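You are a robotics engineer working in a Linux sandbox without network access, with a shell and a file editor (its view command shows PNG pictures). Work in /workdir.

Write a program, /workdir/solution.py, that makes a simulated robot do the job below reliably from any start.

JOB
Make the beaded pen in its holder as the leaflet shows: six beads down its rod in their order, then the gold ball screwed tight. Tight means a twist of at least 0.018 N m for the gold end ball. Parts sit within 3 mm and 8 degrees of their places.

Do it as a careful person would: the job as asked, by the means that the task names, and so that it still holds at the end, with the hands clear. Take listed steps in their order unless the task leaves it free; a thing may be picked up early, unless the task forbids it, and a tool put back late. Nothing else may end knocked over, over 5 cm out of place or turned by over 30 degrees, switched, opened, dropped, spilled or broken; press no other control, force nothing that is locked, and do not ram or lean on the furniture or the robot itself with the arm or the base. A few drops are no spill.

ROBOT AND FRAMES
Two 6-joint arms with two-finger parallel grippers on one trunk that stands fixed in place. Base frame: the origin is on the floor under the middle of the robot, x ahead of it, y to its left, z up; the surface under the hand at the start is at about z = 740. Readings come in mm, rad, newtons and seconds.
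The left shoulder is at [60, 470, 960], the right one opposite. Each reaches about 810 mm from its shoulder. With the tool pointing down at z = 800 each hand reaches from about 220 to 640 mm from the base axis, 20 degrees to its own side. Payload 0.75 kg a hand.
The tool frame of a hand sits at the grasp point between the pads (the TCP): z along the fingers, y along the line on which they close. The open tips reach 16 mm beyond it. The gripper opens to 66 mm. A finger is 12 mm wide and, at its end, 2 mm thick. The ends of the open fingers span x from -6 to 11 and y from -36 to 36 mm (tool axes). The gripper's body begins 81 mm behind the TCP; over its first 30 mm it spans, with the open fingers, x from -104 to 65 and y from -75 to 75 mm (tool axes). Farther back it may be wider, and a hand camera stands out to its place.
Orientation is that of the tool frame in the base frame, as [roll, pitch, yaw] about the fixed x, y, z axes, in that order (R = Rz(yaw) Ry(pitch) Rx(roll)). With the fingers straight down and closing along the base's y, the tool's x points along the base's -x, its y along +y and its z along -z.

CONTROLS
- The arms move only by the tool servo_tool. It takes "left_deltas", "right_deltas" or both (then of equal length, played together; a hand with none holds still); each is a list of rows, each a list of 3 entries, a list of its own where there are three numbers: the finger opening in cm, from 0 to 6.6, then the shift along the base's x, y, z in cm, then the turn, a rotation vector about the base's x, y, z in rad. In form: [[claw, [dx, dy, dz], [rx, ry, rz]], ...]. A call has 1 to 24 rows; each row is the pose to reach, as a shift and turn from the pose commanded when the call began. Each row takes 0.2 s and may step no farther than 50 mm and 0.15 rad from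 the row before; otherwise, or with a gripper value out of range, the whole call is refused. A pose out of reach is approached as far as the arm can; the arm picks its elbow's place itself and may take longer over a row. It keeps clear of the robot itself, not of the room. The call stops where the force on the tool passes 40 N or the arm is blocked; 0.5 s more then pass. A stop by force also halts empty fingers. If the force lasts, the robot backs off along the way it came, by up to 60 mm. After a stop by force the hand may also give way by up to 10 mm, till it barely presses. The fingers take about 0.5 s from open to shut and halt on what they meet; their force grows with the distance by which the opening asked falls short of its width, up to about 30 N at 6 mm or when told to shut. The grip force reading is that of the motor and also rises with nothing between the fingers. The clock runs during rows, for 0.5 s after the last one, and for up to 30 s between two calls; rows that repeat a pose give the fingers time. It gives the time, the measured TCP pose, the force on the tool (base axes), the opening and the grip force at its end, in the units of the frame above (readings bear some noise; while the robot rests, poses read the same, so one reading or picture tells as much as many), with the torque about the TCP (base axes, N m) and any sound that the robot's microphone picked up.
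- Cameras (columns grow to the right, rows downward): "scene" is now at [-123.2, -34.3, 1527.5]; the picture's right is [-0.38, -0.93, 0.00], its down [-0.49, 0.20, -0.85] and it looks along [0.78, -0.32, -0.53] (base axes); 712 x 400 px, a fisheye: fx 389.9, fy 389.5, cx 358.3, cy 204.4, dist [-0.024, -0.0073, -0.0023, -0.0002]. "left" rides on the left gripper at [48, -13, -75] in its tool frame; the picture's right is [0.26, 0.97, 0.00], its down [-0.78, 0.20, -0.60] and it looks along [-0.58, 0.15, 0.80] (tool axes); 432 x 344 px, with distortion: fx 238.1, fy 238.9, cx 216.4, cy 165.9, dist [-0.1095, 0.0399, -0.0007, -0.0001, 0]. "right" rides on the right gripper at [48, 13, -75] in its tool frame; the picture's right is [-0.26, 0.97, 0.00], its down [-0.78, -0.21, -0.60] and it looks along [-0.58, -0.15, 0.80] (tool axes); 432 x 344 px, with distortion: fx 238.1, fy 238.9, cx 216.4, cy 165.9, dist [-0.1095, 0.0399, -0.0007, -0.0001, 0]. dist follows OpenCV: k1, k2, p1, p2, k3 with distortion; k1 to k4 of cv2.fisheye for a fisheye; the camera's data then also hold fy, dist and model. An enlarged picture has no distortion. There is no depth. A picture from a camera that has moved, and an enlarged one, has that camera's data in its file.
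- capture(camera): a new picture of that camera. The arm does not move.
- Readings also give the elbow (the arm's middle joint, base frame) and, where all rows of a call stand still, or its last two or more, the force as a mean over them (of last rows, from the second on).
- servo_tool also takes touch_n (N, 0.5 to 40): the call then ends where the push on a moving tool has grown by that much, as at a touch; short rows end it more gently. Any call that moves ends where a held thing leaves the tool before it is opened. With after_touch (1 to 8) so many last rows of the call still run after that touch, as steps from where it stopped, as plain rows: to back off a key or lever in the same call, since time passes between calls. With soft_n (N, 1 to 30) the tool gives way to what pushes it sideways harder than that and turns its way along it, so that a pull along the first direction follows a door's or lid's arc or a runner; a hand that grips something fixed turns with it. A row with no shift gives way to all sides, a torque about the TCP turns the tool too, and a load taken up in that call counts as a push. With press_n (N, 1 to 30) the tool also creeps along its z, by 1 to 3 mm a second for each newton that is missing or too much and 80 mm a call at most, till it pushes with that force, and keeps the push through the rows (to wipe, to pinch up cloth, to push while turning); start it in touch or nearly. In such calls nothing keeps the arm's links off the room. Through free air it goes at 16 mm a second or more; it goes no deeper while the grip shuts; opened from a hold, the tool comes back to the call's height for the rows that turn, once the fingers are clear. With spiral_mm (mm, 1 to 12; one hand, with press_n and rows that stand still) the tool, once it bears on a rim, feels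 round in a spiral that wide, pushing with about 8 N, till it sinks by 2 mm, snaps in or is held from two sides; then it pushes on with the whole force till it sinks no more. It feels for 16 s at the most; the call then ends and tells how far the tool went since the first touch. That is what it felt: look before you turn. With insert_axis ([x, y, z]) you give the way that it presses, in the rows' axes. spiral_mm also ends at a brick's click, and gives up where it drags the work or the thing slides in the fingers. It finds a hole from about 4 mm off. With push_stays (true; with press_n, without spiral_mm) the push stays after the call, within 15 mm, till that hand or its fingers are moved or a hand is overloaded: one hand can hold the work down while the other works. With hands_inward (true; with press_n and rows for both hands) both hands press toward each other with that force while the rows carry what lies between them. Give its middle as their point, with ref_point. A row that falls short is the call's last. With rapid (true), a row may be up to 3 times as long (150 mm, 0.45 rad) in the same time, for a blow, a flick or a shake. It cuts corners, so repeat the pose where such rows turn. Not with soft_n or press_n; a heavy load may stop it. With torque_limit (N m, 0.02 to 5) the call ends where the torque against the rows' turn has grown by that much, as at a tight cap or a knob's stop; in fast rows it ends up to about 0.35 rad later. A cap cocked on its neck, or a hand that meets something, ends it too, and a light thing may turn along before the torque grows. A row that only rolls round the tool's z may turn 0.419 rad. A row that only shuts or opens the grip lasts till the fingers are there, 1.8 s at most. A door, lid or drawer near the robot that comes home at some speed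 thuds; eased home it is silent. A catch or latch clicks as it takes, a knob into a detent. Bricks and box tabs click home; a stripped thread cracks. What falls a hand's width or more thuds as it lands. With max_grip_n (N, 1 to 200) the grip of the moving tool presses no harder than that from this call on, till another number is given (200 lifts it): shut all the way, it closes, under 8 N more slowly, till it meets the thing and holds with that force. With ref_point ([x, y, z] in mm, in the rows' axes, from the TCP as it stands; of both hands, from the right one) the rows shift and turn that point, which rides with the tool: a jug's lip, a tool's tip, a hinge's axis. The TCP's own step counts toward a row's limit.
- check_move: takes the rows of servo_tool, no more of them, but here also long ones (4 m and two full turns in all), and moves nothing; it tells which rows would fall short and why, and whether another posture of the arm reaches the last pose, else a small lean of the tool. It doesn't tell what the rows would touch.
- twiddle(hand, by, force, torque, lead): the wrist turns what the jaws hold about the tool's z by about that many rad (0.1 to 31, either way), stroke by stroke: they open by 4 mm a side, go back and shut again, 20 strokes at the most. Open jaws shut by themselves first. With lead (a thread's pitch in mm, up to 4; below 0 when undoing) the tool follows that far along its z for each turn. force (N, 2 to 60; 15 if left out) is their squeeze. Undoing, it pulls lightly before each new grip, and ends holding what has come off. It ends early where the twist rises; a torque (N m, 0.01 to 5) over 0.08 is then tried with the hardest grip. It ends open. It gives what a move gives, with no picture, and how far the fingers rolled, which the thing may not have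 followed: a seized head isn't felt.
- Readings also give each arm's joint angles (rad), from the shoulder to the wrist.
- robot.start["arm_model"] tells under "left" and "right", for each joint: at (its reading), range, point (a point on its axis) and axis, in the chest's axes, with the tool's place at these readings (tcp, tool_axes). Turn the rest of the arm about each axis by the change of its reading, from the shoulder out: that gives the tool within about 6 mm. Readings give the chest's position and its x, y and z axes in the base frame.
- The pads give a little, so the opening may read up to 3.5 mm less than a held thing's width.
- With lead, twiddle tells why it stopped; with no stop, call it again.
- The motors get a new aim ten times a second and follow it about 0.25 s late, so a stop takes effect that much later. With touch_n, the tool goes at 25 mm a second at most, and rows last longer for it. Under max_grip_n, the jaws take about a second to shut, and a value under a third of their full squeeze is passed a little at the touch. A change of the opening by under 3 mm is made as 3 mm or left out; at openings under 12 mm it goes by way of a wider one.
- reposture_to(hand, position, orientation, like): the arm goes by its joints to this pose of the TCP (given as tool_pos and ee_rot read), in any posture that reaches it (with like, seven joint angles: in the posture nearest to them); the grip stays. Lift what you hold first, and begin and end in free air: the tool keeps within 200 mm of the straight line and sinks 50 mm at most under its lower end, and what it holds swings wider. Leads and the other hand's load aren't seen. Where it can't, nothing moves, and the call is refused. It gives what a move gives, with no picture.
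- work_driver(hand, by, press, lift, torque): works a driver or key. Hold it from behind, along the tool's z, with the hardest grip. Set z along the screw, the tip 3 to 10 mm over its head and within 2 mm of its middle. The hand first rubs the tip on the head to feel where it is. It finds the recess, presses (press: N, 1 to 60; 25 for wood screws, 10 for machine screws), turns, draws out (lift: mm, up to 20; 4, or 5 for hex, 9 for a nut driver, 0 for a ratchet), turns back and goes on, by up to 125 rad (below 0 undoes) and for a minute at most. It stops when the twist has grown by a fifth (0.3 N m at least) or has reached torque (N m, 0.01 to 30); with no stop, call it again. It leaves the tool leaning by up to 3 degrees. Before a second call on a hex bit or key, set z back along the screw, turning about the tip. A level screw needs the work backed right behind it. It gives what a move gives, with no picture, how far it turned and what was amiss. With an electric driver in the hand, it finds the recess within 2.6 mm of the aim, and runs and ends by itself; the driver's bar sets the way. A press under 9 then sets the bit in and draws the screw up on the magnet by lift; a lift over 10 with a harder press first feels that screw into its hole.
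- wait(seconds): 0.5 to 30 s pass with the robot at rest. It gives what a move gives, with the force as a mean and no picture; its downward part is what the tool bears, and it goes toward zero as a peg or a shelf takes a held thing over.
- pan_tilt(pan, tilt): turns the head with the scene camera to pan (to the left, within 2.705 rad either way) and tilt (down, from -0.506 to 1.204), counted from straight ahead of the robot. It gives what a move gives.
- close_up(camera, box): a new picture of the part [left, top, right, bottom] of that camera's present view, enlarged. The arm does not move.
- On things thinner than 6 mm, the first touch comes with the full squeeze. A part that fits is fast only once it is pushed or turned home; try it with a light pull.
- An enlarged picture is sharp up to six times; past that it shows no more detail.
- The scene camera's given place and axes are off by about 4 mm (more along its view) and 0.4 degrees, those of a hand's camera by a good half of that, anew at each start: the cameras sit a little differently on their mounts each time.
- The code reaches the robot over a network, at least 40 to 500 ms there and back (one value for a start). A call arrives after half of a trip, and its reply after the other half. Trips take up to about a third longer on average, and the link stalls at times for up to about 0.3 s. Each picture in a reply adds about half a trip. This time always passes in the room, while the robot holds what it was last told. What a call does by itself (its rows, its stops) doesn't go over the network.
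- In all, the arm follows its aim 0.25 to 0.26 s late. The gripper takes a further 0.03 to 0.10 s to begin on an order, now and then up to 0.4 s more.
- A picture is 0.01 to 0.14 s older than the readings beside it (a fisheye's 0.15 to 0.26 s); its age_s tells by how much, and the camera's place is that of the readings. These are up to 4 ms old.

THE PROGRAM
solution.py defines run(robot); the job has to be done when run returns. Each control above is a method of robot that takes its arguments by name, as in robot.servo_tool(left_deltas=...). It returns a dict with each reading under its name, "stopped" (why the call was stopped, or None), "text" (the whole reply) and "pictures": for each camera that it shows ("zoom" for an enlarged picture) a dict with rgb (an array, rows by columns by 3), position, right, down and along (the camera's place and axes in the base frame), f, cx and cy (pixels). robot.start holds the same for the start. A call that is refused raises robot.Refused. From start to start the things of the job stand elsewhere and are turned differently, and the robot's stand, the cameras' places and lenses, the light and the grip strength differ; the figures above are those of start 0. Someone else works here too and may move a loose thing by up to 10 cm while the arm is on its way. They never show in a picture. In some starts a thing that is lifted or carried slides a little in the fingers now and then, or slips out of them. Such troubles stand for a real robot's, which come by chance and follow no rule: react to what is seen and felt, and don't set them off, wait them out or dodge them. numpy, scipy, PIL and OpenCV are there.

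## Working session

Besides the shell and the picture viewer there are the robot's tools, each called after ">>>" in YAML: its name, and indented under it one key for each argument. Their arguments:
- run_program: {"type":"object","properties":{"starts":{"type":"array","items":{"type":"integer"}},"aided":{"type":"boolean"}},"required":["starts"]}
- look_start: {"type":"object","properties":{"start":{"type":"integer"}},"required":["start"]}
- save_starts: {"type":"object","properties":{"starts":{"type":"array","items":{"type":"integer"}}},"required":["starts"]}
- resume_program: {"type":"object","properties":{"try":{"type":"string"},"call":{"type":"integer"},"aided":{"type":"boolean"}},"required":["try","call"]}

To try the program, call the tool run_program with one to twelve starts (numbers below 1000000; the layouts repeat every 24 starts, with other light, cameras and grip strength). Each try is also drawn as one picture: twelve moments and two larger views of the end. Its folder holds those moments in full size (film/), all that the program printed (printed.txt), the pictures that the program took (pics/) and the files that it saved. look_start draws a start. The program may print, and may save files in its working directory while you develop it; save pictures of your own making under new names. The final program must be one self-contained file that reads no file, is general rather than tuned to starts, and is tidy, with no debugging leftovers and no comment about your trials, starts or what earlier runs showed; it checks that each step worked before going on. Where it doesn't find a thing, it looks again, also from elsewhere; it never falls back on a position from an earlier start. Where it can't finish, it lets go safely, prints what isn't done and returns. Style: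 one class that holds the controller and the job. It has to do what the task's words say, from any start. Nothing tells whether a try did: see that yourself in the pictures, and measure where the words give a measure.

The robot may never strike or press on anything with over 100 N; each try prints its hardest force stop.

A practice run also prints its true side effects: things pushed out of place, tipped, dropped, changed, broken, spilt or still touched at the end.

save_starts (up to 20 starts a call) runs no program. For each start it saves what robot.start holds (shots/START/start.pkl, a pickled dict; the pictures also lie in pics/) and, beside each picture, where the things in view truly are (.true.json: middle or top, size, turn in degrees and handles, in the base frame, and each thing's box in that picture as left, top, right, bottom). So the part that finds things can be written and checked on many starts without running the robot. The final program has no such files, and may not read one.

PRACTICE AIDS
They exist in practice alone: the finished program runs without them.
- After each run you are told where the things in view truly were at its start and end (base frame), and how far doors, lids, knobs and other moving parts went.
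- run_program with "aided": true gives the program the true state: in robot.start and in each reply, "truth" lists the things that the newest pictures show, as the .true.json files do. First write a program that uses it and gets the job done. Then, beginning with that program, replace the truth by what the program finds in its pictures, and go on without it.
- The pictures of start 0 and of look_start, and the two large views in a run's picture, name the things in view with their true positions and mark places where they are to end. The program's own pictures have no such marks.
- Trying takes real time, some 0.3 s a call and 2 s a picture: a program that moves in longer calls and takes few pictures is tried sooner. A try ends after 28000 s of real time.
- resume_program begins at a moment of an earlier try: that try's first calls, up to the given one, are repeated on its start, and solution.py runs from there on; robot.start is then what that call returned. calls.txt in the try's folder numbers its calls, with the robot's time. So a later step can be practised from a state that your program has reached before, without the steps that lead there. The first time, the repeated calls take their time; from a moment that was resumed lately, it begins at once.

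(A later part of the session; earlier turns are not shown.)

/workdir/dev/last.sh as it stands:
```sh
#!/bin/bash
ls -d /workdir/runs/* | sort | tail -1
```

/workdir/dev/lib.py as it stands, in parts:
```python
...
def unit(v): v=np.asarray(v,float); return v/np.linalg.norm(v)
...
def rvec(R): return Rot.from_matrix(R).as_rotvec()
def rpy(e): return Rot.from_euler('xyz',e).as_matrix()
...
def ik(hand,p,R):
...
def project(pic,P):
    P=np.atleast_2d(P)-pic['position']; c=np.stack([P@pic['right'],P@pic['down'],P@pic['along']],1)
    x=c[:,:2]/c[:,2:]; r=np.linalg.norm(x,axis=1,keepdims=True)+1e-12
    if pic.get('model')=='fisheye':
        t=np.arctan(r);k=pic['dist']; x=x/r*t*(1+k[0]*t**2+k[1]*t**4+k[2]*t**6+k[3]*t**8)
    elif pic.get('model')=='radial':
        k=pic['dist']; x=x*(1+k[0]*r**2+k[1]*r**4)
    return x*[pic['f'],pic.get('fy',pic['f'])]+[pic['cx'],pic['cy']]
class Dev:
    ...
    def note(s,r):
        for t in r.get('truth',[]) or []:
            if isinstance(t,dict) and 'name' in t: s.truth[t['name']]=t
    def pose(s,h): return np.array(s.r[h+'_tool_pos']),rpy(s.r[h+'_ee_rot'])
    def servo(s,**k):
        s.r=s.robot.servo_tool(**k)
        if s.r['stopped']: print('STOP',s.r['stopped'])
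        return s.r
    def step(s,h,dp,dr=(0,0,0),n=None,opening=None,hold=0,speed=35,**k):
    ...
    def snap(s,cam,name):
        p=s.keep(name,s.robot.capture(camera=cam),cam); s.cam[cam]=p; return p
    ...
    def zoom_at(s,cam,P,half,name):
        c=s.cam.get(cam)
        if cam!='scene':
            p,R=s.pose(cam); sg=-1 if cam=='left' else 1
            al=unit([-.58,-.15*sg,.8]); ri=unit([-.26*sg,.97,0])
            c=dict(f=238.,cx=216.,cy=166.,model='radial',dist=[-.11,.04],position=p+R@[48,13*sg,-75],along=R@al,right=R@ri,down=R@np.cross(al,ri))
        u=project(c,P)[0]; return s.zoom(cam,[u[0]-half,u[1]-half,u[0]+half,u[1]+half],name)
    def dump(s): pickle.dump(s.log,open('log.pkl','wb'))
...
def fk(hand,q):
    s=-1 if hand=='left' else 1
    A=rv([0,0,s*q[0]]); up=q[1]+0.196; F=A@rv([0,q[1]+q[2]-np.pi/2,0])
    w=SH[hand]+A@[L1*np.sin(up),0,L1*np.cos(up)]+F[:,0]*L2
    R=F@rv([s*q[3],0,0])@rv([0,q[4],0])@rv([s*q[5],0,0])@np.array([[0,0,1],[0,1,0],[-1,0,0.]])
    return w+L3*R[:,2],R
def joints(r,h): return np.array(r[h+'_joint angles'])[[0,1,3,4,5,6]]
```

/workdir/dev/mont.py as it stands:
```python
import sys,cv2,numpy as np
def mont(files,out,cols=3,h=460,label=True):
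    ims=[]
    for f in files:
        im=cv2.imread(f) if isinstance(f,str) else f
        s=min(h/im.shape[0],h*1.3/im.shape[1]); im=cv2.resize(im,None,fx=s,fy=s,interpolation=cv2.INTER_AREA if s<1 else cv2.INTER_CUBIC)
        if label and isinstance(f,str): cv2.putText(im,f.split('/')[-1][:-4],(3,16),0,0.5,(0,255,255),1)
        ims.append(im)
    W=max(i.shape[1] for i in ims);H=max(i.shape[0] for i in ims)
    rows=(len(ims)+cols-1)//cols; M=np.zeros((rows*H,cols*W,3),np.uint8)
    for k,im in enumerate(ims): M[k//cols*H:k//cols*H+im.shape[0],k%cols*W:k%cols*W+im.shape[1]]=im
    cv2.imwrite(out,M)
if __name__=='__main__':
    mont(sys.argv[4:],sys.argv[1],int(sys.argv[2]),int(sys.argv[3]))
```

```bash
cd /workdir; cat $(dev/last.sh)/printed.txt
```

```text
up [474.2, -41.9, 920.0] -0.012 [0.06, -0.07, -0.03] 35.9 0.1  c[476.0, -42.0, 919.0] yaw -121.0 tilt 1 z[911.0, 927.0] -90.0
s0 [475.0, -42.1, 928.1] 0.744 [-0.04, -0.03, 0.03] 15.3 7.4  c[474.0, -42.0, 919.0] yaw 163.0 tilt 1 z[911.0, 927.0] -90.0
s1 [475.0, -41.7, 925.8] 0.745 [-0.1, 0.05, 0.06] 15.3 8.5  c[474.0, -42.0, 919.0] yaw 76.0 tilt 1 z[911.0, 927.0] -90.0
s2 [475.5, -42.0, 926.6] 0.745 [0.02, -0.09, 0.03] 15.3 8.5  c[474.0, -42.0, 919.0] yaw -13.0 tilt 1 z[910.0, 927.0] -90.0
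s3 [474.9, -42.2, 927.7] 0.747 [0.04, -0.01, 0.04] 15.3 8.4  c[474.0, -42.0, 918.0] yaw -103.0 tilt 1 z[910.0, 927.0] -90.0
s4 [475.9, -42.4, 929.2] 0.744 [-0.03, -0.06, 0.0] 15.3 8.6  c[474.0, -42.0, 918.0] yaw 167.0 tilt 1 z[910.0, 926.0] -90.0
s5 [475.5, -42.4, 928.0] 0.747 [0.03, -0.04, 0.08] 15.3 8.4  c[474.0, -42.0, 918.0] yaw 77.0 tilt 1 z[910.0, 926.0] -90.0
s6 [475.8, -42.3, 928.3] 0.745 [0.04, -0.06, 0.05] 15.3 8.4  c[474.0, -42.0, 918.0] yaw -13.0 tilt 1 z[910.0, 926.0] -90.0
s7 [475.2, -42.1, 926.5] 0.749 [0.01, -0.03, 0.04] 15.3 7.7  c[474.0, -42.0, 918.0] yaw -103.0 tilt 1 z[910.0, 926.0] -90.0
s8 [475.1, -42.3, 927.3] 0.744 [0.03, -0.03, 0.06] 15.3 8.2  c[474.0, -42.0, 917.0] yaw 167.0 tilt 1 z[909.0, 926.0] -90.0
s9 [475.5, -42.1, 925.7] 0.744 [0.01, -0.08, 0.06] 15.3 8.7  c[474.0, -42.0, 917.0] yaw 78.0 tilt 1 z[909.0, 925.0] -90.0
s10 [474.1, -41.9, 924.2] 0.745 [0.02, 0.03, 0.06] 15.3 8.3  c[474.0, -42.0, 917.0] yaw -13.0 tilt 1 z[909.0, 926.0] -90.0
s11 [474.7, -42.1, 924.9] 0.742 [0.07, -0.03, 0.05] 15.5 7.8  c[474.0, -42.0, 917.0] yaw -102.0 tilt 1 z[909.0, 925.0] -90.0
s12 [475.3, -42.6, 928.5] 0.747 [0.04, -0.04, 0.05] 15.3 8.8  c[475.0, -42.0, 917.0] yaw 168.0 tilt 1 z[909.0, 925.0] -90.0
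s13 [475.4, -42.5, 927.9] 0.742 [-0.01, -0.03, 0.03] 15.3 8.9  c[474.0, -42.0, 917.0] yaw 77.0 tilt 1 z[908.0, 925.0] -90.0
s14 [475.8, -42.6, 929.9] 0.745 [0.02, -0.03, 0.06] 15.1 8.4  c[474.0, -42.0, 916.0] yaw -10.0 tilt 1 z[908.0, 924.0] -90.0
s15 [475.7, -42.4, 927.9] 0.744 [0.0, -0.06, -0.01] 15.3 8.7  c[474.0, -42.0, 916.0] yaw -102.0 tilt 1 z[908.0, 924.0] -90.0
s16 [475.1, -42.4, 928.8] 0.745 [-0.02, 0.01, 0.05] 15.3 7.8  c[475.0, -42.0, 918.0] yaw 167.0 tilt 1 z[910.0, 926.0] -90.0
s17 [476.3, -42.8, 930.2] 0.745 [0.03, 0.04, 0.03] 15.1 8.6  c[475.0, -42.0, 916.0] yaw 80.0 tilt 1 z[908.0, 924.0] -90.0
s18 [475.7, -42.5, 927.6] 0.747 [-0.02, -0.07, 0.08] 15.3 8.5  c[474.0, -42.0, 916.0] yaw -12.0 tilt 1 z[908.0, 924.0] -90.0
s19 [474.9, -42.5, 927.2] 0.744 [-0.07, 0.02, 0.07] 15.3 8.0  c[474.0, -42.0, 917.0] yaw -103.0 tilt 1 z[908.0, 925.0] -90.0
s20 [476.3, -42.7, 929.4] 0.745 [-0.05, 0.02, 0.05] 15.1 8.8  c[474.0, -42.0, 915.0] yaw 170.0 tilt 1 z[907.0, 923.0] -90.0
s21 [476.0, -42.8, 929.2] 0.747 [0.07, -0.04, 0.01] 15.1 8.4  c[474.0, -42.0, 915.0] yaw 81.0 tilt 1 z[907.0, 923.0] -90.0
s22 [474.7, -42.5, 927.9] 0.747 [0.01, -0.02, 0.05] 15.3 7.6  c[474.0, -42.0, 915.0] yaw -12.0 tilt 1 z[907.0, 923.0] -90.0
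s23 [476.3, -42.5, 928.9] 0.745 [-0.04, 0.07, 0.07] 15.1 8.5  c[474.0, -42.0, 915.0] yaw -100.0 tilt 1 z[907.0, 923.0] -90.0
s24 [474.2, -41.2, 926.8] 0.749 [0.0, -0.06, 0.05] 15.5 7.6  c[475.0, -40.0, 915.0] yaw -122.0 tilt 0 z[907.0, 923.0] -93.0
s25 [473.0, -41.8, 927.3] 0.745 [-0.01, -0.02, 0.06] 16.0 6.0  c[476.0, -41.0, 916.0] yaw -120.0 tilt 0 z[908.0, 924.0] -92.0
s26 [474.6, -41.1, 927.5] 0.75 [-0.1, 0.08, 0.08] 15.8 6.3  c[476.0, -40.0, 916.0] yaw -120.0 tilt 0 z[908.0, 924.0] -92.0
s27 [473.1, -41.8, 925.2] 0.744 [0.0, -0.03, 0.08] 16.0 6.3  c[476.0, -41.0, 916.0] yaw -120.0 tilt 1 z[908.0, 924.0] -92.0
s28 [473.1, -41.0, 927.6] 0.747 [0.05, 0.01, 0.07] 15.5 7.9  c[475.0, -40.0, 915.0] yaw -122.0 tilt 0 z[907.0, 923.0] -93.0
s29 [474.2, -41.5, 927.6] 0.745 [-0.1, 0.03, 0.07] 15.8 6.9  c[475.0, -40.0, 915.0] yaw -121.0 tilt 0 z[907.0, 923.0] -93.0
end [473.0, -39.5, 927.6] -0.766 [0.02, -0.04, 0.0] 25.6 0.1  c[475.0, -40.0, 915.0] yaw -121.0 tilt 0 z[907.0, 923.0] -92.0
```

```bash
cd /workdir; tail -2 runs/015_start0/calls.txt; cat > solution.py <<'EOF'
import sys; sys.path.insert(0,'/workdir/dev')
from lib import *
def run(robot):
    r=robot.wait(seconds=0.5); robot.start.update({k:v for k,v in r.items() if k!='pictures'})
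    d=Dev(robot); name='gold end ball'; h='right'
    z=d.pose(h)[1][:,2]
    d.step(h,[0,0,0],0.45*z,n=3,opening=26)
    for g in [0,4,8,14,20,30,0]:
      out=[]
      for i in range(4):
        if g: d.step(h,[0,0,0],opening=0,hold=2,max_grip_n=g)
        d.step(h,[0,0,0],0.6*z,n=4,hold=8); d.note(d.r)
        out.append((round(float(np.array(d.r[h+'_moment'])@z),3),d.r[h+'_joint angles'][-1],d.r[h+'_grip_force'],d.truth[name]['yaw'],d.truth['pink pen blank']['yaw'],d.truth[name]['centre'][2]))
        d.step(h,[0,0,0],opening=26,hold=1)
        d.step(h,[0,0,0],-0.6*z,n=3)
      print(g,out,d.truth[name]['yaw'],d.truth['pink pen blank']['yaw'])
      p,Rm=d.pose(h); d.zoom_at(h,p+Rm@[0,0,5],55,'g%d'%g)
    print(d.r['text']); print(d.truth[name],d.truth['pink pen blank'])
EOF
```

```text
189 257.5 s servo_tool
190 257.6 s close_up
```

>>> resume_program:
  try: "015_start0"
  call: 190
  aided: true

```text
start 0: the program ran to its end; ended at 450 s after 113 calls; force stops 0; side effects: none; picture: runs/016_start0/film.png
truly, at the start (base frame, mm): white round bead middle [358.0, 69.0, 748.0], turned -112.0 degrees; teal faceted bead middle [498.0, 46.0, 747.0], turned 81.0 degrees; black flat bead middle [497.0, -178.0, 763.0], turned -100.0 degrees; pink ribbed bead middle [568.0, 269.0, 751.0], turned -20.0 degrees; yellow flat bead middle [447.0, -142.0, 763.0], turned -100.0 degrees; purple round bead middle [428.0, 247.0, 748.0], turned 2.0 degrees; gold end ball middle [548.0, 152.0, 760.0], turned -100.0 degrees; pink pen blank middle [475.0, -40.0, 829.0], turned -90.0 degrees; bead board middle [536.0, 163.0, 752.0], turned -110.0 degrees; blue faceted bead middle [572.0, 179.0, 765.0], turned -110.0 degrees; red round bead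 middle [429.0, -249.0, 766.0], turned -100.0 degrees; bead board middle [465.0, -200.0, 752.0], turned -100.0 degrees; green ribbed bead middle [488.0, -232.0, 769.0], turned -100.0 degrees
truly, at the end (base frame, mm): white round bead middle [358.0, 69.0, 748.0], turned -112.0 degrees; teal faceted bead middle [498.0, 46.0, 747.0], turned 81.0 degrees; black flat bead middle [497.0, -178.0, 763.0], turned -100.0 degrees; pink ribbed bead middle [568.0, 269.0, 751.0], turned -20.0 degrees; yellow flat bead middle [447.0, -142.0, 763.0], turned -100.0 degrees; purple round bead middle [428.0, 247.0, 748.0], turned 2.0 degrees; gold end ball middle [476.0, -39.0, 915.0], turned -118.0 degrees; pink pen blank middle [475.0, -40.0, 829.0], turned -90.0 degrees; bead board middle [465.0, -200.0, 752.0], turned -100.0 degrees; green ribbed bead middle [488.0, -232.0, 769.0], turned -100.0 degrees; red round bead middle [429.0, -249.0, 766.0], turned -100.0 degrees; bead board middle [536.0, 163.0, 752.0], turned -110.0 degrees; blue faceted bead middle [572.0, 179.0, 765.0], turned -110.0 degrees; leaflet middle [777.0, 20.0, 873.0], turned -102.0 degrees; white supply box middle [550.0, 460.0, 767.0], turned -87.0 degrees
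0 [(-0.028, 0.284, 0.1, -121.0, -92.0, 915.0), (-0.056, 0.284, 0.1, -121.0, -92.0, 915.0), (-0.076, 0.279, 0.0, -121.0, -92.0, 915.0), (-0.042, 0.284, 0.1, -121.0, -92.0, 915.0)] -121.0 -92.0
4 [(-0.091, 0.274, 3.5, -122.0, -93.0, 919.0), (-0.042, 0.279, 3.3, -122.0, -93.0, 919.0), (-0.046, 0.281, 2.7, -121.0, -92.0, 917.0), (-0.066, 0.281, 2.6, -122.0, -93.0, 918.0)] -121.0 -92.0
8 [(-0.101, 0.279, 8.2, -122.0, -93.0, 918.0), (-0.187, 0.283, 8.3, -120.0, -91.0, 920.0), (-0.128, 0.279, 7.3, -121.0, -92.0, 919.0), (-0.071, 0.276, 7.7, -122.0, -93.0, 918.0)] -121.0 -92.0
14 [(-0.09, 0.278, 14.4, -121.0, -93.0, 918.0), (-0.146, 0.276, 13.7, -122.0, -94.0, 915.0), (-0.142, 0.278, 14.1, -122.0, -93.0, 919.0), (-0.166, 0.272, 14.0, -122.0, -93.0, 919.0)] -119.0 -91.0
20 [(-0.125, 0.278, 16.7, -122.0, -94.0, 917.0), (-0.148, 0.276, 18.0, -122.0, -93.0, 918.0), (-0.118, 0.281, 17.2, -122.0, -94.0, 919.0), (-0.143, 0.278, 15.7, -122.0, -94.0, 919.0)] -119.0 -90.0
30 [(-0.179, 0.276, 29.8, -122.0, -93.0, 916.0), (-0.246, 0.276, 30.0, -122.0, -93.0, 915.0), (-0.239, 0.276, 29.7, -122.0, -94.0, 915.0), (-0.215, 0.276, 29.9, -122.0, -94.0, 920.0)] -118.0 -90.0
0 [(0.018, 0.286, 0.1, -118.0, -90.0, 915.0), (-0.02, 0.279, 0.1, -118.0, -90.0, 915.0), (-0.051, 0.284, 0.0, -118.0, -90.0, 915.0), (-0.03, 0.281, 0.1, -118.0, -90.0, 915.0)] -118.0 -90.0
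t: 449.4
left_tool_pos: [389.5, 165.7, 1039.4]
left_ee_rot: [3.14, 0.531, 2.255]
left_ft_force: [-0.3, -0.2, 0.1]
left_moment: [0.01, -0.02, 0.01]
left_opening: 35.5
left_grip_force: 0.0
left_joint angles: [0.705, -0.023, 0.0, 1.759, 0.115, 0.885, -0.232]
left_elbow: [99.9, 436.1, 1260.9]
right_tool_pos: [474.4, -39.2, 920.9]
right_ee_rot: [-3.103, 0.184, -2.033]
right_ft_force: [5.2, 5.2, 0.9]
right_moment: [-0.03, -0.03, -0.06]
right_opening: 26.0
right_grip_force: 0.0
right_joint angles: [0.798, 0.824, 0.0, 0.757, 0.019, 1.374, -0.309]
right_elbow: [241.9, -283.1, 1120.1]
right joints allow a turn about the tool's z of: [3.316, -2.618]
chest position: [0.0, -0.1, 959.9]
chest axes: [[1.0, 0.0, 0.0], [0.0, 1.0, 0.0], [0.0, 0.0, 1.0]]
head pan, tilt: [-0.389, 0.562]
{'name': 'gold end ball', 'centre': [476.0, -39.0, 915.0], 'size': [16.0, 16.0, 16.0], 'yaw': -118.0, 'tilt': 1, 'foot_top_z': [907.0, 923.0]} {'name': 'pink pen blank', 'centre': [475.0, -40.0, 829.0], 'size': [12.0, 14.0, 168.0], 'yaw': -90.0, 'tilt': 1, 'foot_top_z': [745.0, 913.0]}
```

```bash
cd /workdir; cat $(dev/last.sh)/printed.txt | head -12
```

```text
0 [(-0.028, 0.284, 0.1, -121.0, -92.0, 915.0), (-0.056, 0.284, 0.1, -121.0, -92.0, 915.0), (-0.076, 0.279, 0.0, -121.0, -92.0, 915.0), (-0.042, 0.284, 0.1, -121.0, -92.0, 915.0)] -121.0 -92.0
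4 [(-0.091, 0.274, 3.5, -122.0, -93.0, 919.0), (-0.042, 0.279, 3.3, -122.0, -93.0, 919.0), (-0.046, 0.281, 2.7, -121.0, -92.0, 917.0), (-0.066, 0.281, 2.6, -122.0, -93.0, 918.0)] -121.0 -92.0
8 [(-0.101, 0.279, 8.2, -122.0, -93.0, 918.0), (-0.187, 0.283, 8.3, -120.0, -91.0, 920.0), (-0.128, 0.279, 7.3, -121.0, -92.0, 919.0), (-0.071, 0.276, 7.7, -122.0, -93.0, 918.0)] -121.0 -92.0
14 [(-0.09, 0.278, 14.4, -121.0, -93.0, 918.0), (-0.146, 0.276, 13.7, -122.0, -94.0, 915.0), (-0.142, 0.278, 14.1, -122.0, -93.0, 919.0), (-0.166, 0.272, 14.0, -122.0, -93.0, 919.0)] -119.0 -91.0
20 [(-0.125, 0.278, 16.7, -122.0, -94.0, 917.0), (-0.148, 0.276, 18.0, -122.0, -93.0, 918.0), (-0.118, 0.281, 17.2, -122.0, -94.0, 919.0), (-0.143, 0.278, 15.7, -122.0, -94.0, 919.0)] -119.0 -90.0
30 [(-0.179, 0.276, 29.8, -122.0, -93.0, 916.0), (-0.246, 0.276, 30.0, -122.0, -93.0, 915.0), (-0.239, 0.276, 29.7, -122.0, -94.0, 915.0), (-0.215, 0.276, 29.9, -122.0, -94.0, 920.0)] -118.0 -90.0
0 [(0.018, 0.286, 0.1, -118.0, -90.0, 915.0), (-0.02, 0.279, 0.1, -118.0, -90.0, 915.0), (-0.051, 0.284, 0.0, -118.0, -90.0, 915.0), (-0.03, 0.281, 0.1, -118.0, -90.0, 915.0)] -118.0 -90.0
t: 449.4
left_tool_pos: [389.5, 165.7, 1039.4]
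left_ee_rot: [3.14, 0.531, 2.255]
left_ft_force: [-0.3, -0.2, 0.1]
left_moment: [0.01, -0.02, 0.01]
```

```bash
cd /workdir
python3 - <<'EOF'
import pickle,numpy as np
s=pickle.load(open('shots/0/start.pkl','rb'))
for h in ('left','right'):
    m=s['arm_model'][h]
    print(h,[ (j['range']) for j in m['joints']] if 'joints' in m else m)
EOF
for r in 013 014 015 016; do ls -l --time-style=full-iso runs/${r}_start0/solution.py runs/${r}_start0/film.png | awk '{print $7,$9}'; done
python3 dev/mont.py /tmp/m.png 3 360 shots/{0,1,2,3,4,5,6,7,8,9,10,11}/pics/000_scene.png
```

```text
left {'at': [0.9266, 0.39479, 0.0, 1.11753, 0.00157, 1.65108, 0.92153], 'range': [[-3.05433, 3.05433], [-1.81514, 1.22173], [0.0, 0.0], [0.03491, 3.10669], [-3.05433, 3.05433], [-1.8326, 2.19911], [-3.05433, 3.05433]], 'point': [[60.0, 470.0, -48.1], [60.0, 470.0, 0.0], [60.0, 470.0, 0.0], [162.3, 333.8, 254.0], [282.2, 174.2, 265.7], [342.2, 94.3, 271.6], [340.7, 96.1, 166.9]], 'axis': [[0.0, 0.0, -1.0], [0.7996, 0.6006, 0.0], [0.0, 0.0, 0.0], [0.7996, 0.6006, 0.0], [-0.5995, 0.7982, -0.0585], [0.7996, 0.6005, -0.0016], [0.0143, -0.0164, 0.9998]], 'slides': [False, False, False, False, False, False, False], 'tcp': [339.4, 97.6, 71.9], 'tool_axes': [[-0.9999, 0.0043, 0.0136], [0.0045, 0.9999, 0.0163], [-0.0135, 0.0164, -0.9998]]}
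right {'at': [1.04702, 0.19635, 0.0, 1.30097, 0.00017, 1.66522, 1.04091], 'range': [[-3.05433, 3.05433], [-1.81514, 1.22173], [0.0, 0.0], [0.03491, 3.10669], [-3.05433, 3.05433], [-1.8326, 2.19911], [-3.05433, 3.05433]], 'point': [[60.0, -470.0, -48.0], [60.0, -470.0, 0.0], [60.0, -470.0, 0.0], [118.5, -368.7, 282.6], [218.2, -196.0, 297.3], [268.1, -109.7, 304.7], [267.0, -111.6, 199.9]], 'axis': [[0.0, 0.0, 1.0], [-0.8659, 0.5002, 0.0], [0.0, 0.0, 0.0], [-0.8659, 0.5002, 0.0], [0.4988, 0.8636, 0.0735], [-0.8659, 0.5001, 0.0001], [-0.0106, -0.018, -0.9998]], 'slides': [False, False, False, False, False, False, False], 'tcp': [266.1, -113.3, 105.0], 'tool_axes': [[-0.9999, -0.0053, 0.0099], [-0.0055, 0.9998, -0.018], [-0.0098, -0.018, -0.9998]]}
00:00:00.000000000 runs/013_start0/film.png
11:01:24.937228051 runs/013_start0/solution.py
00:00:00.000000000 runs/014_start0/film.png
11:03:07.071983183 runs/014_start0/solution.py
00:00:00.000000000 runs/015_start0/film.png
11:15:36.076987239 runs/015_start0/solution.py
00:00:00.000000000 runs/016_start0/film.png
11:26:04.953958663 runs/016_start0/solution.py
```

View /tmp/m.png

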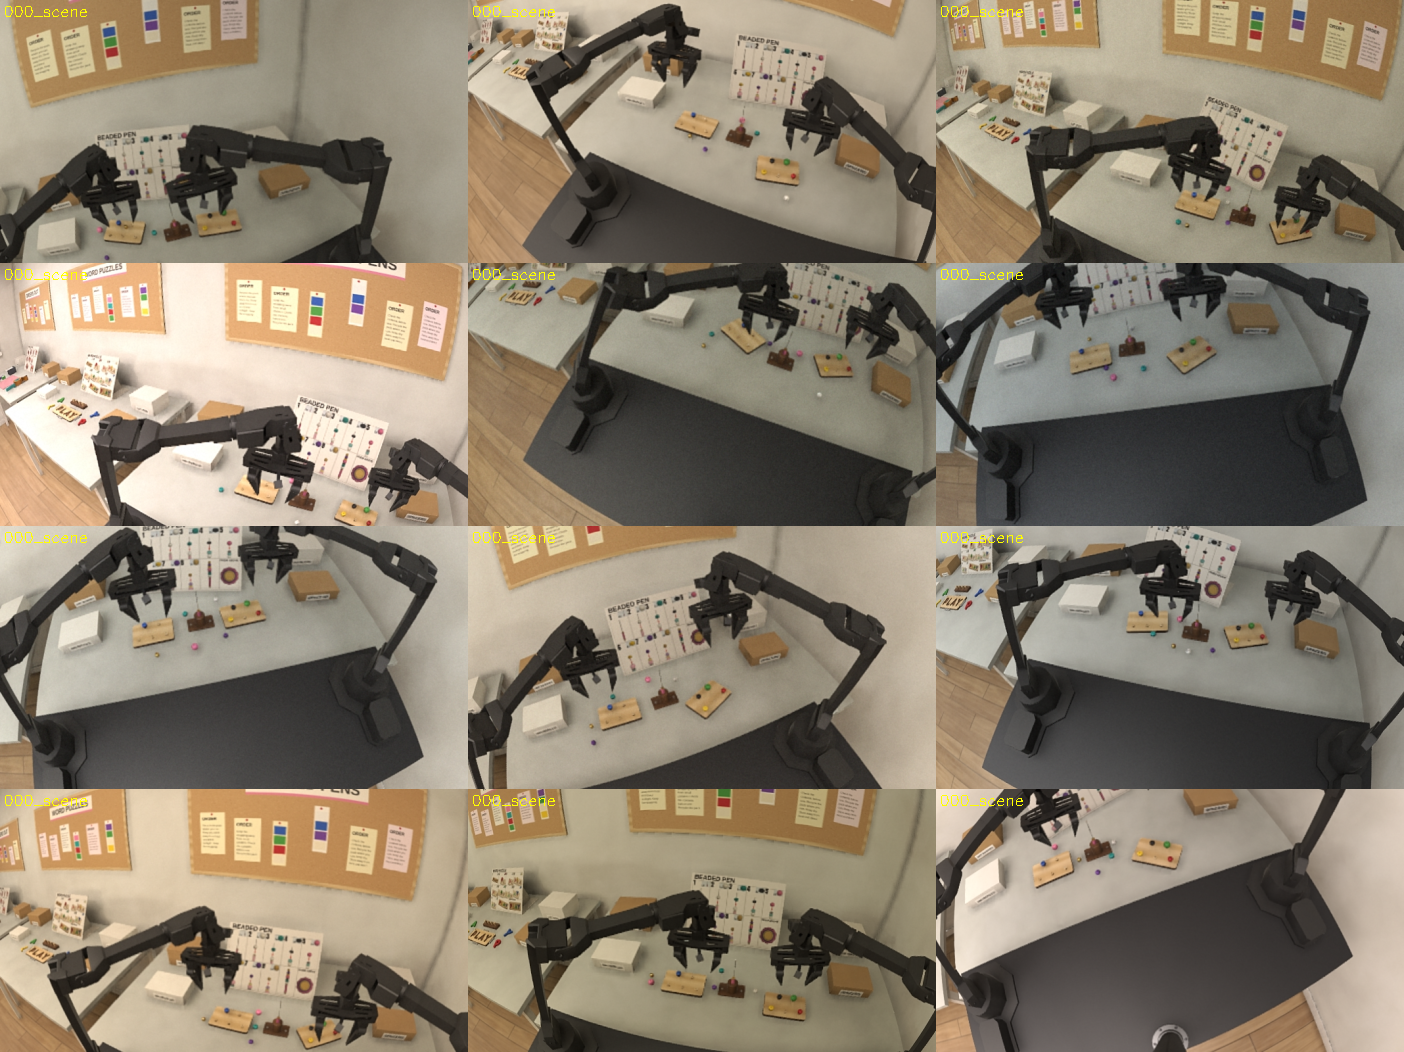

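```bash
cd /workdir; cat > solution.py <<'EOF'
import sys,time; sys.path.insert(0,'/workdir/dev')
from lib import *
def send(d,h,q0,q1,op):
    p0,R0=fk(h,q0); n=int(np.abs(q1-q0).max()/0.06)+1
    rows=[fk(h,q0+(q1-q0)*i/n) for i in range(1,n+1)]
    for k in range(0,len(rows),24):
        d.servo(**{h+'_deltas':[[op/10,((p-p0)/10).tolist(),rvec(R@R0.T).tolist()] for p,R in rows[k:k+24]]}); p0,R0=rows[min(k+23,len(rows)-1)]
    return q1
def run(robot):
    t0=time.time()
    d=Dev(robot); h='right'
    q=joints(d.r,h); send(d,h,q,np.array([0.1,0,1.3,0,1.4,0]),36)
    h='left'; q=joints(d.r,h)
    robot.pan_tilt(pan=0.1,tilt=0.7); robot.wait(seconds=0.5)
    P=np.array([380,0,1120.]); c=d.snap('scene','s')['position']; v=unit(P+[0,90,0]-c); z=unit(np.array([0,-1,0])-v*(v@[0,-1,0]))
    R=np.stack([v,np.cross(z,v),z],1); q1=ik(h,P,R); print(q1)
    for k in range(-4,4):
        q2=q1.copy(); q2[5]=(q1[5]+k*np.pi/2+np.pi)%(2*np.pi)-np.pi
        if k<0 : continue
        if abs(q2[5])>3: continue
        q=send(d,h,q,q2,36); robot.wait(seconds=0.5)
        d.zoom_at('scene',P+[0,130,0],110,'g%d'%k); d.zoom_at('scene',P+[0,40,0],50,'f%d'%k)
    d.dump(); print(time.time()-t0)
EOF
```

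```text
(no output)
```

>>> run_program:
  starts: [3]
  aided: true

```text
start 3: the program ran to its end; ended at 49 s after 25 calls; force stops 0; side effects: none; picture: runs/017_start3/film.png
truly, at the start (base frame, mm): white round bead middle [423.0, 52.0, 749.0], turned -47.0 degrees; teal faceted bead middle [463.0, 375.0, 747.0], turned 102.0 degrees; black flat bead middle [549.0, -145.0, 763.0], turned -102.0 degrees; pink ribbed bead middle [617.0, 127.0, 751.0], turned 36.0 degrees; yellow flat bead middle [500.0, -107.0, 763.0], turned -102.0 degrees; purple round bead middle [400.0, -33.0, 748.0], turned 105.0 degrees; gold end ball middle [601.0, 272.0, 748.0], turned 33.0 degrees; red round bead middle [477.0, -213.0, 766.0], turned -102.0 degrees; green ribbed bead middle [538.0, -198.0, 769.0], turned -102.0 degrees; bead board middle [516.0, -166.0, 752.0], turned -102.0 degrees; pink pen blank middle [525.0, 60.0, 829.0], turned -90.0 degrees; brown supply box middle [610.0, -440.0, 767.0], turned -94.0 degrees; bead board middle [525.0, 245.0, 752.0], turned -90.0 degrees; blue faceted bead middle [553.0, 272.0, 765.0], turned -90.0 degrees
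truly, at the end (base frame, mm): white round bead middle [423.0, 52.0, 749.0], turned -47.0 degrees; teal faceted bead middle [463.0, 375.0, 747.0], turned 102.0 degrees; pink ribbed bead middle [617.0, 127.0, 751.0], turned 36.0 degrees; gold end ball middle [601.0, 272.0, 748.0], turned 33.0 degrees; pink pen blank middle [525.0, 60.0, 829.0], turned -90.0 degrees; brown supply box middle [610.0, -440.0, 767.0], turned -94.0 degrees; bead board middle [516.0, -166.0, 752.0], turned -102.0 degrees; green ribbed bead middle [538.0, -198.0, 769.0], turned -102.0 degrees
[ 0.7360746   0.22013998  1.70502786  1.83828732  0.76570129 -2.91206276]
118.79441976547241
```

```bash
cd /workdir; cd $(dev/last.sh); cat > /tmp/ov.py <<'EOF'
import sys; sys.path.insert(0,'/workdir/dev')
from lib import *
from mont import mont
L=pickle.load(open('log.pkl','rb')); out=[]
for e in L[1:]:
    pic=e['pic']; im=pic['rgb'][:,:,::-1].copy(); r=e['read']; p=np.array(r['left_tool_pos']);R=rpy(r['left_ee_rot'])
    v=unit(p-pic['position'])@R; ax=1 if abs(v[0])>abs(v[1]) else 0
    st=50 if e['name'][0]=='g' else 20
    for a in range(-100,101,st):
        for z in range(-300 if st==50 else -100,21,st):
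            X=np.zeros(3);X[ax]=a;X[2]=z; u=project(pic,p+R@X)[0]; cv2.circle(im,tuple(int(x) for x in u),3,(0,0,255) if a==0 else (0,255,0) if a>0 else (255,100,0),-1)
    cv2.putText(im,'xy'[ax],(60,40),0,1,(0,0,255),2)
    cv2.imwrite('/tmp/o_%s.png'%e['name'],im); out.append('/tmp/o_%s.png'%e['name'])
mont(sorted(out),'/tmp/m.png',4,480)
EOF
python3 /tmp/ov.py
```

```text
(no output)
```

View /tmp/m.png

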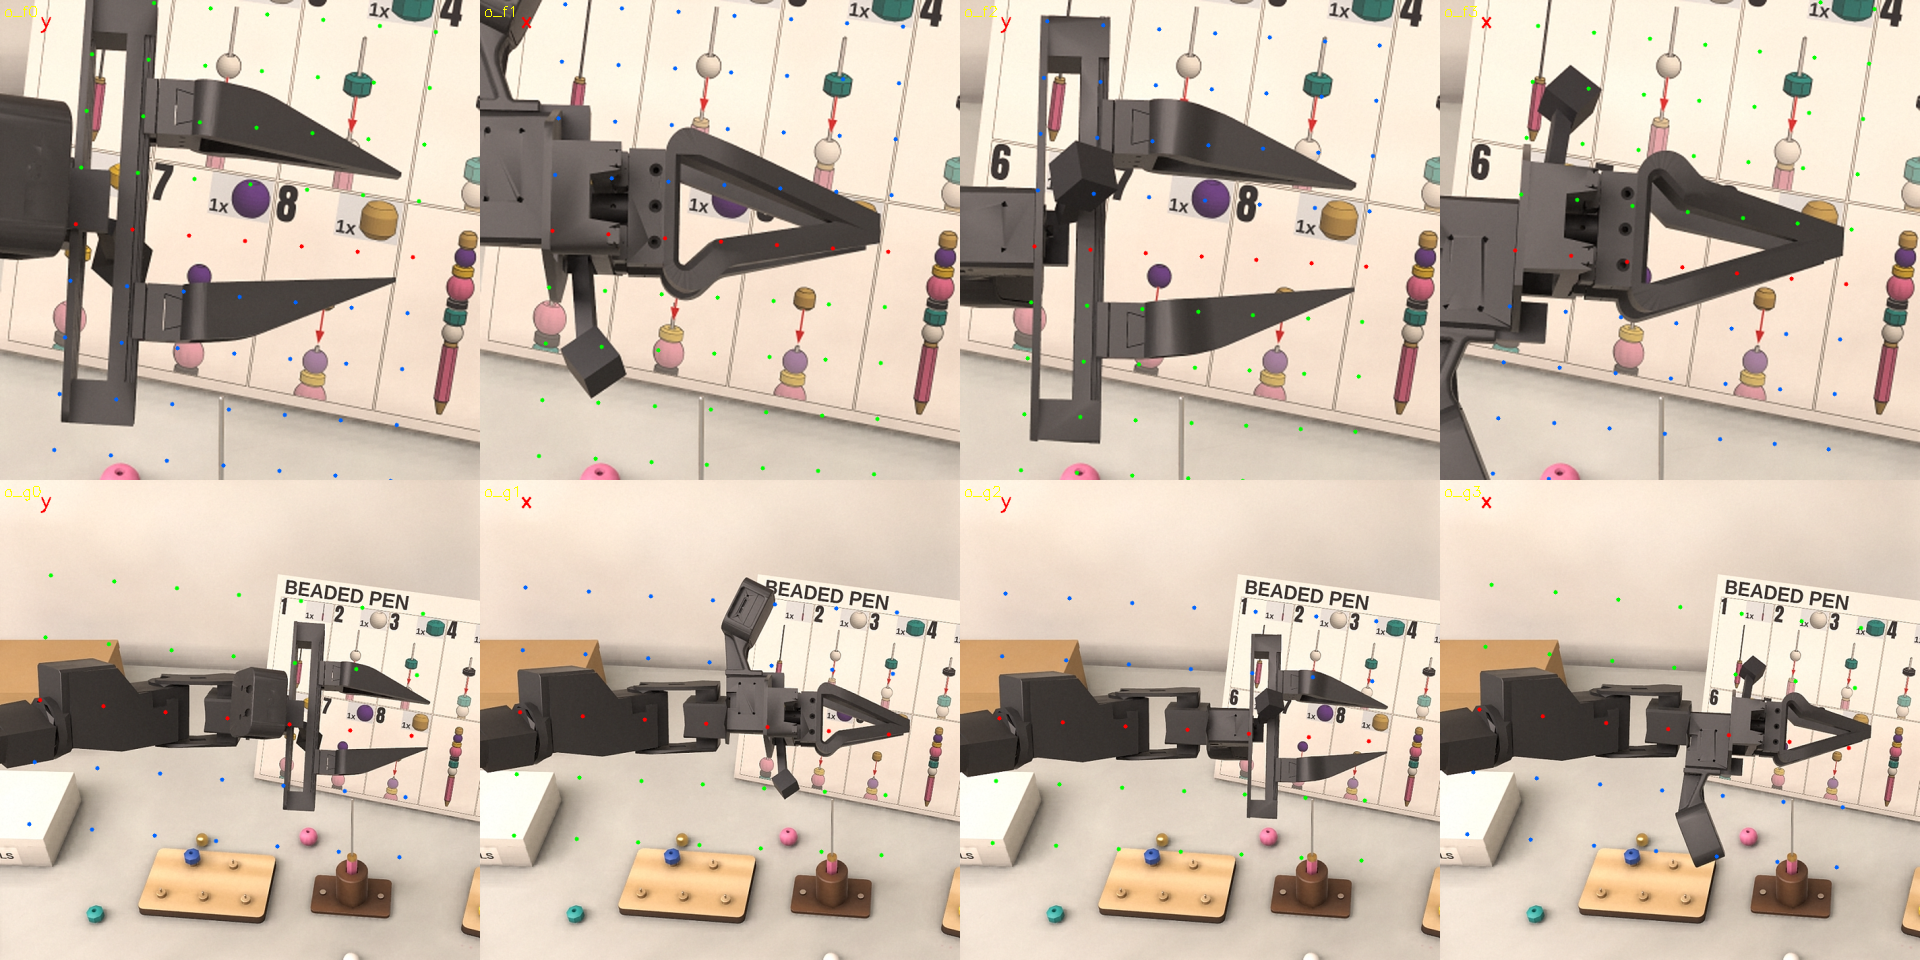

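```bash
cd /workdir; for r in runs/011_start* runs/012* runs/015* runs/016* runs/017*; do echo $r $(stat -c '%y' $r | cut -c12-19) $(ls -l --time-style=full-iso $r/log.pkl $r/calls.txt $r/printed.txt 2>/dev/null| awk '{print substr($7,1,8)}') $(tail -1 $r/calls.txt); done; ls -l --time-style=full-iso runs/011_start5 runs/015_start0| cut -c30-
```

```text
runs/011_start0 10:41:09 00:00:00 10:40:59 10:39:34 28 37.1 s close_up
runs/011_start1 10:39:55 00:00:00 10:39:45 10:39:05 16 16.8 s close_up
runs/011_start10 10:39:36 00:00:00 10:39:25 10:38:38 16 20.9 s close_up
runs/011_start11 10:39:57 00:00:00 10:39:47 10:39:07 16 17.5 s close_up
runs/011_start2 10:40:21 00:00:00 10:40:11 10:39:29 16 17.7 s close_up
runs/011_start3 10:39:53 00:00:00 10:39:42 10:39:00 16 18.0 s close_up
runs/011_start4 10:39:29 00:00:00 10:39:19 10:38:40 16 15.9 s close_up
runs/011_start5 10:39:55 00:00:00 10:39:44 10:39:05 16 17.1 s close_up
runs/011_start6 10:40:31 00:00:00 10:40:22 10:39:34 16 20.4 s close_up
runs/011_start7 10:39:26 00:00:00 10:39:15 10:38:37 16 16.8 s close_up
runs/011_start8 10:40:31 00:00:00 10:40:21 10:39:34 16 19.3 s close_up
runs/011_start9 10:39:32 00:00:00 10:39:21 10:38:40 16 18.1 s close_up
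runs/012_start9 10:58:43 00:00:00 10:58:20 319 441.8 s servo_tool
runs/015_start0 11:25:11 00:00:00 11:24:51 11:24:51 190 257.6 s close_up
runs/016_start0 11:45:40 00:00:00 11:45:17 303 449.5 s close_up
runs/017_start3 11:51:53 00:00:00 11:51:42 11:51:42 25 49.0 s close_up


303 1970-01-01 00:00:00.000000000 +0000 calls.txt
096 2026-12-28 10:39:55.699351148 +0000 film
404 1970-01-01 00:00:00.000000000 +0000 film.png
108 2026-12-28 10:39:24.859352533 +0000 left_14.png
226 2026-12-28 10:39:25.975352482 +0000 left_14_z.png
728 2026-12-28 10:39:20.887352711 +0000 left_40.png
238 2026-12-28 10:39:16.095437596 +0000 left_60.png
743 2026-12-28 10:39:44.743351640 +0000 log.pkl
096 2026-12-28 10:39:44.721722211 +0000 pics
  0 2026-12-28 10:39:05.444173792 +0000 printed.txt
138 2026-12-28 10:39:43.687351687 +0000 right_14.png
715 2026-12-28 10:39:44.735351640 +0000 right_14_z.png
211 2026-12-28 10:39:40.331351838 +0000 right_40.png
355 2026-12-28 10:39:36.903351992 +0000 right_60.png
475 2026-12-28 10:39:04.893913995 +0000 solution.py



105 1970-01-01 00:00:00.000000000 +0000 calls.txt
318 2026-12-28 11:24:51.511230082 +0000 end.png
096 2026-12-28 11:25:11.779229171 +0000 film
805 1970-01-01 00:00:00.000000000 +0000 film.png
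427 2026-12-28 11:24:51.515230081 +0000 log.pkl
096 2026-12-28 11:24:51.497978284 +0000 pics
962 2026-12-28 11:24:51.511230082 +0000 printed.txt
866 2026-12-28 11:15:53.003254265 +0000 s0.png
480 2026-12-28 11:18:26.663247365 +0000 s10.png
397 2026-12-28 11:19:54.396267743 +0000 s15.png
466 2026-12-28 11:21:18.083239666 +0000 s20.png
918 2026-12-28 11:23:30.223233732 +0000 s25.png
925 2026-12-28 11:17:06.483250966 +0000 s5.png
861 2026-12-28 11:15:36.076987239 +0000 solution.py
130 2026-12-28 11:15:41.719589513 +0000 up.png
```

```bash
cd /workdir; ls -l runs/017_start3/pics | head -30; cat runs/017_start3/pics/*zoom*.json | head -c 900; echo; cat runs/017_start3/calls.txt | head -12; df -h /workdir | tail -1; du -sh runs; python3 - <<'EOF'
import pickle
s=pickle.load(open('shots/3/start.pkl','rb'))
for k,p in s['pictures'].items(): print(k,{a:(b if a!='rgb' else b.shape) for a,b in p.items()})
print([ (pickle.load(open('shots/%d/start.pkl'%i,'rb'))['chest position']) for i in range(12)])
EOF
```

```text
total 6824
-rw-r--r-- 1 agent agent    275 Jan  1  1970 000_left.json
-rw-r--r-- 1 agent agent 190698 Jan  1  1970 000_left.png
-rw-r--r-- 1 agent agent    275 Jan  1  1970 000_right.json
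-rw-r--r-- 1 agent agent 238921 Jan  1  1970 000_right.png
-rw-r--r-- 1 agent agent    272 Jan  1  1970 000_scene.json
-rw-r--r-- 1 agent agent 446337 Jan  1  1970 000_scene.png
-rw-r--r-- 1 agent agent    272 Jan  1  1970 005_scene.json
-rw-r--r-- 1 agent agent 419795 Jan  1  1970 005_scene.png
-rw-r--r-- 1 agent agent    194 Jan  1  1970 013_zoom.json
-rw-r--r-- 1 agent agent 702871 Jan  1  1970 013_zoom.png
-rw-r--r-- 1 agent agent    195 Jan  1  1970 014_zoom.json
-rw-r--r-- 1 agent agent 703922 Jan  1  1970 014_zoom.png
-rw-r--r-- 1 agent agent    195 Jan  1  1970 019_zoom.json
-rw-r--r-- 1 agent agent 705935 Jan  1  1970 019_zoom.png
-rw-r--r-- 1 agent agent    195 Jan  1  1970 020_zoom.json
-rw-r--r-- 1 agent agent 703031 Jan  1  1970 020_zoom.png
-rw-r--r-- 1 agent agent    195 Jan  1  1970 025_zoom.json
-rw-r--r-- 1 agent agent 699847 Jan  1  1970 025_zoom.png
-rw-r--r-- 1 agent agent    195 Jan  1  1970 026_zoom.json
-rw-r--r-- 1 agent agent 699614 Jan  1  1970 026_zoom.png
-rw-r--r-- 1 agent agent    195 Jan  1  1970 031_zoom.json
-rw-r--r-- 1 agent agent 704139 Jan  1  1970 031_zoom.png
-rw-r--r-- 1 agent agent    194 Jan  1  1970 032_zoom.json
-rw-r--r-- 1 agent agent 704699 Jan  1  1970 032_zoom.png
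{"position": [-121.6, 8.5, 1515.3], "right": [0.0991, -0.9951, 0.0], "down": [-0.6419, -0.0639, -0.7642], "along": [0.7604, 0.0758, -0.645], "f": 1149.8, "cx": 500.7, "cy": 412.9, "age_s": 0.23}{"position": [-121.6, 8.5, 1515.3], "right": [0.0991, -0.9951, 0.0], "down": [-0.6419, -0.0639, -0.7642], "along": [0.7604, 0.0757, -0.645], "f": 2656.1, "cx": 277.6, "cy": 449.6, "age_s": 0.231}{"position": [-121.6, 8.5, 1515.3], "right": [0.0991, -0.9951, 0.0], "down": [-0.6419, -0.0639, -0.7642], "along": [0.7604, 0.0757, -0.645], "f": 1149.8, "cx": 500.7, "cy": 412.9, "age_s": 0.224}{"position": [-121.6, 8.5, 1515.3], "right": [0.0991, -0.9951, 0.0], "down": [-0.6419, -0.0639, -0.7642], "along": [0.7604, 0.0757, -0.645], "f": 2656.1, "cx": 277.6, "cy": 449.6, "age_s": 0.215}{"position": [-121.6, 8.5, 1515.3], "right": [0.0991, -0.9951, 0.0], "down": [-0.6419, -0.0639, -0.7642], "along": [0.760
1 3.2 s servo_tool
2 4.6 s pan_tilt
3 5.8 s wait
4 6.0 s capture
5 11.6 s servo_tool
6 17.0 s servo_tool
7 21.4 s servo_tool
8 22.6 s wait
9 22.7 s close_up
10 23.0 s close_up
11 28.6 s servo_tool
12 30.0 s servo_tool
/dev/vda        252G  1.7G   80G   3% /
288M	runs
scene {'position': array([-123.4,   38.4, 1532.9]), 'right': array([ 0.4169, -0.909 ,  0.    ]), 'down': array([-0.439 , -0.2013, -0.8757]), 'along': array([ 0.7959,  0.3651, -0.4829]), 'f': 389.9, 'cx': 358.3, 'cy': 204.4, 'fy': 389.5, 'dist': array([-0.024 , -0.0073, -0.0023, -0.0002]), 'model': 'fisheye', 'age_s': 0.222, 'rgb': (400, 712, 3)}
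right {'position': array([ 331.6, -162.9, 1067. ]), 'right': array([ 0.251 ,  0.9679, -0.0158]), 'down': array([ 0.786 , -0.1942,  0.587 ]), 'along': array([ 0.565 , -0.1597, -0.8095]), 'f': 238.1, 'cx': 216.4, 'cy': 165.9, 'fy': 238.9, 'dist': array([-1.095e-01,  3.990e-02, -7.000e-04, -1.000e-04,  0.000e+00]), 'model': 'radial', 'age_s': 0.034, 'rgb': (344, 432, 3)}
left {'position': array([ 217.8,  105.4, 1143.1]), 'right': array([-0.2519,  0.9676,  0.0199]), 'down': array([0.7833, 0.1918, 0.5914]), 'along': array([ 0.5684,  0.1646, -0.8061]), 'f': 238.1, 'cx': 216.4, 'cy': 165.9, 'fy': 238.9, 'dist': array([-1.095e-01,  3.990e-02, -7.000e-04, -1.000e-04,  0.000e+00]), 'model': 'radial', 'age_s': 0.05, 'rgb': (344, 432, 3)}
[[0.0, -0.1, 959.9], [-0.1, 0.1, 960.1], [-0.2, -0.2, 960.0], [0.0, -0.0, 960.2], [-0.1, 0.1, 960.0], [-0.2, -0.1, 960.1], [0.0, -0.1, 960.0], [0.1, 0.1, 960.0], [0.0, 0.2, 960.0], [-0.2, 0.1, 959.8], [0.1, 0.0, 959.7], [0.1, 0.0, 959.8]]
```

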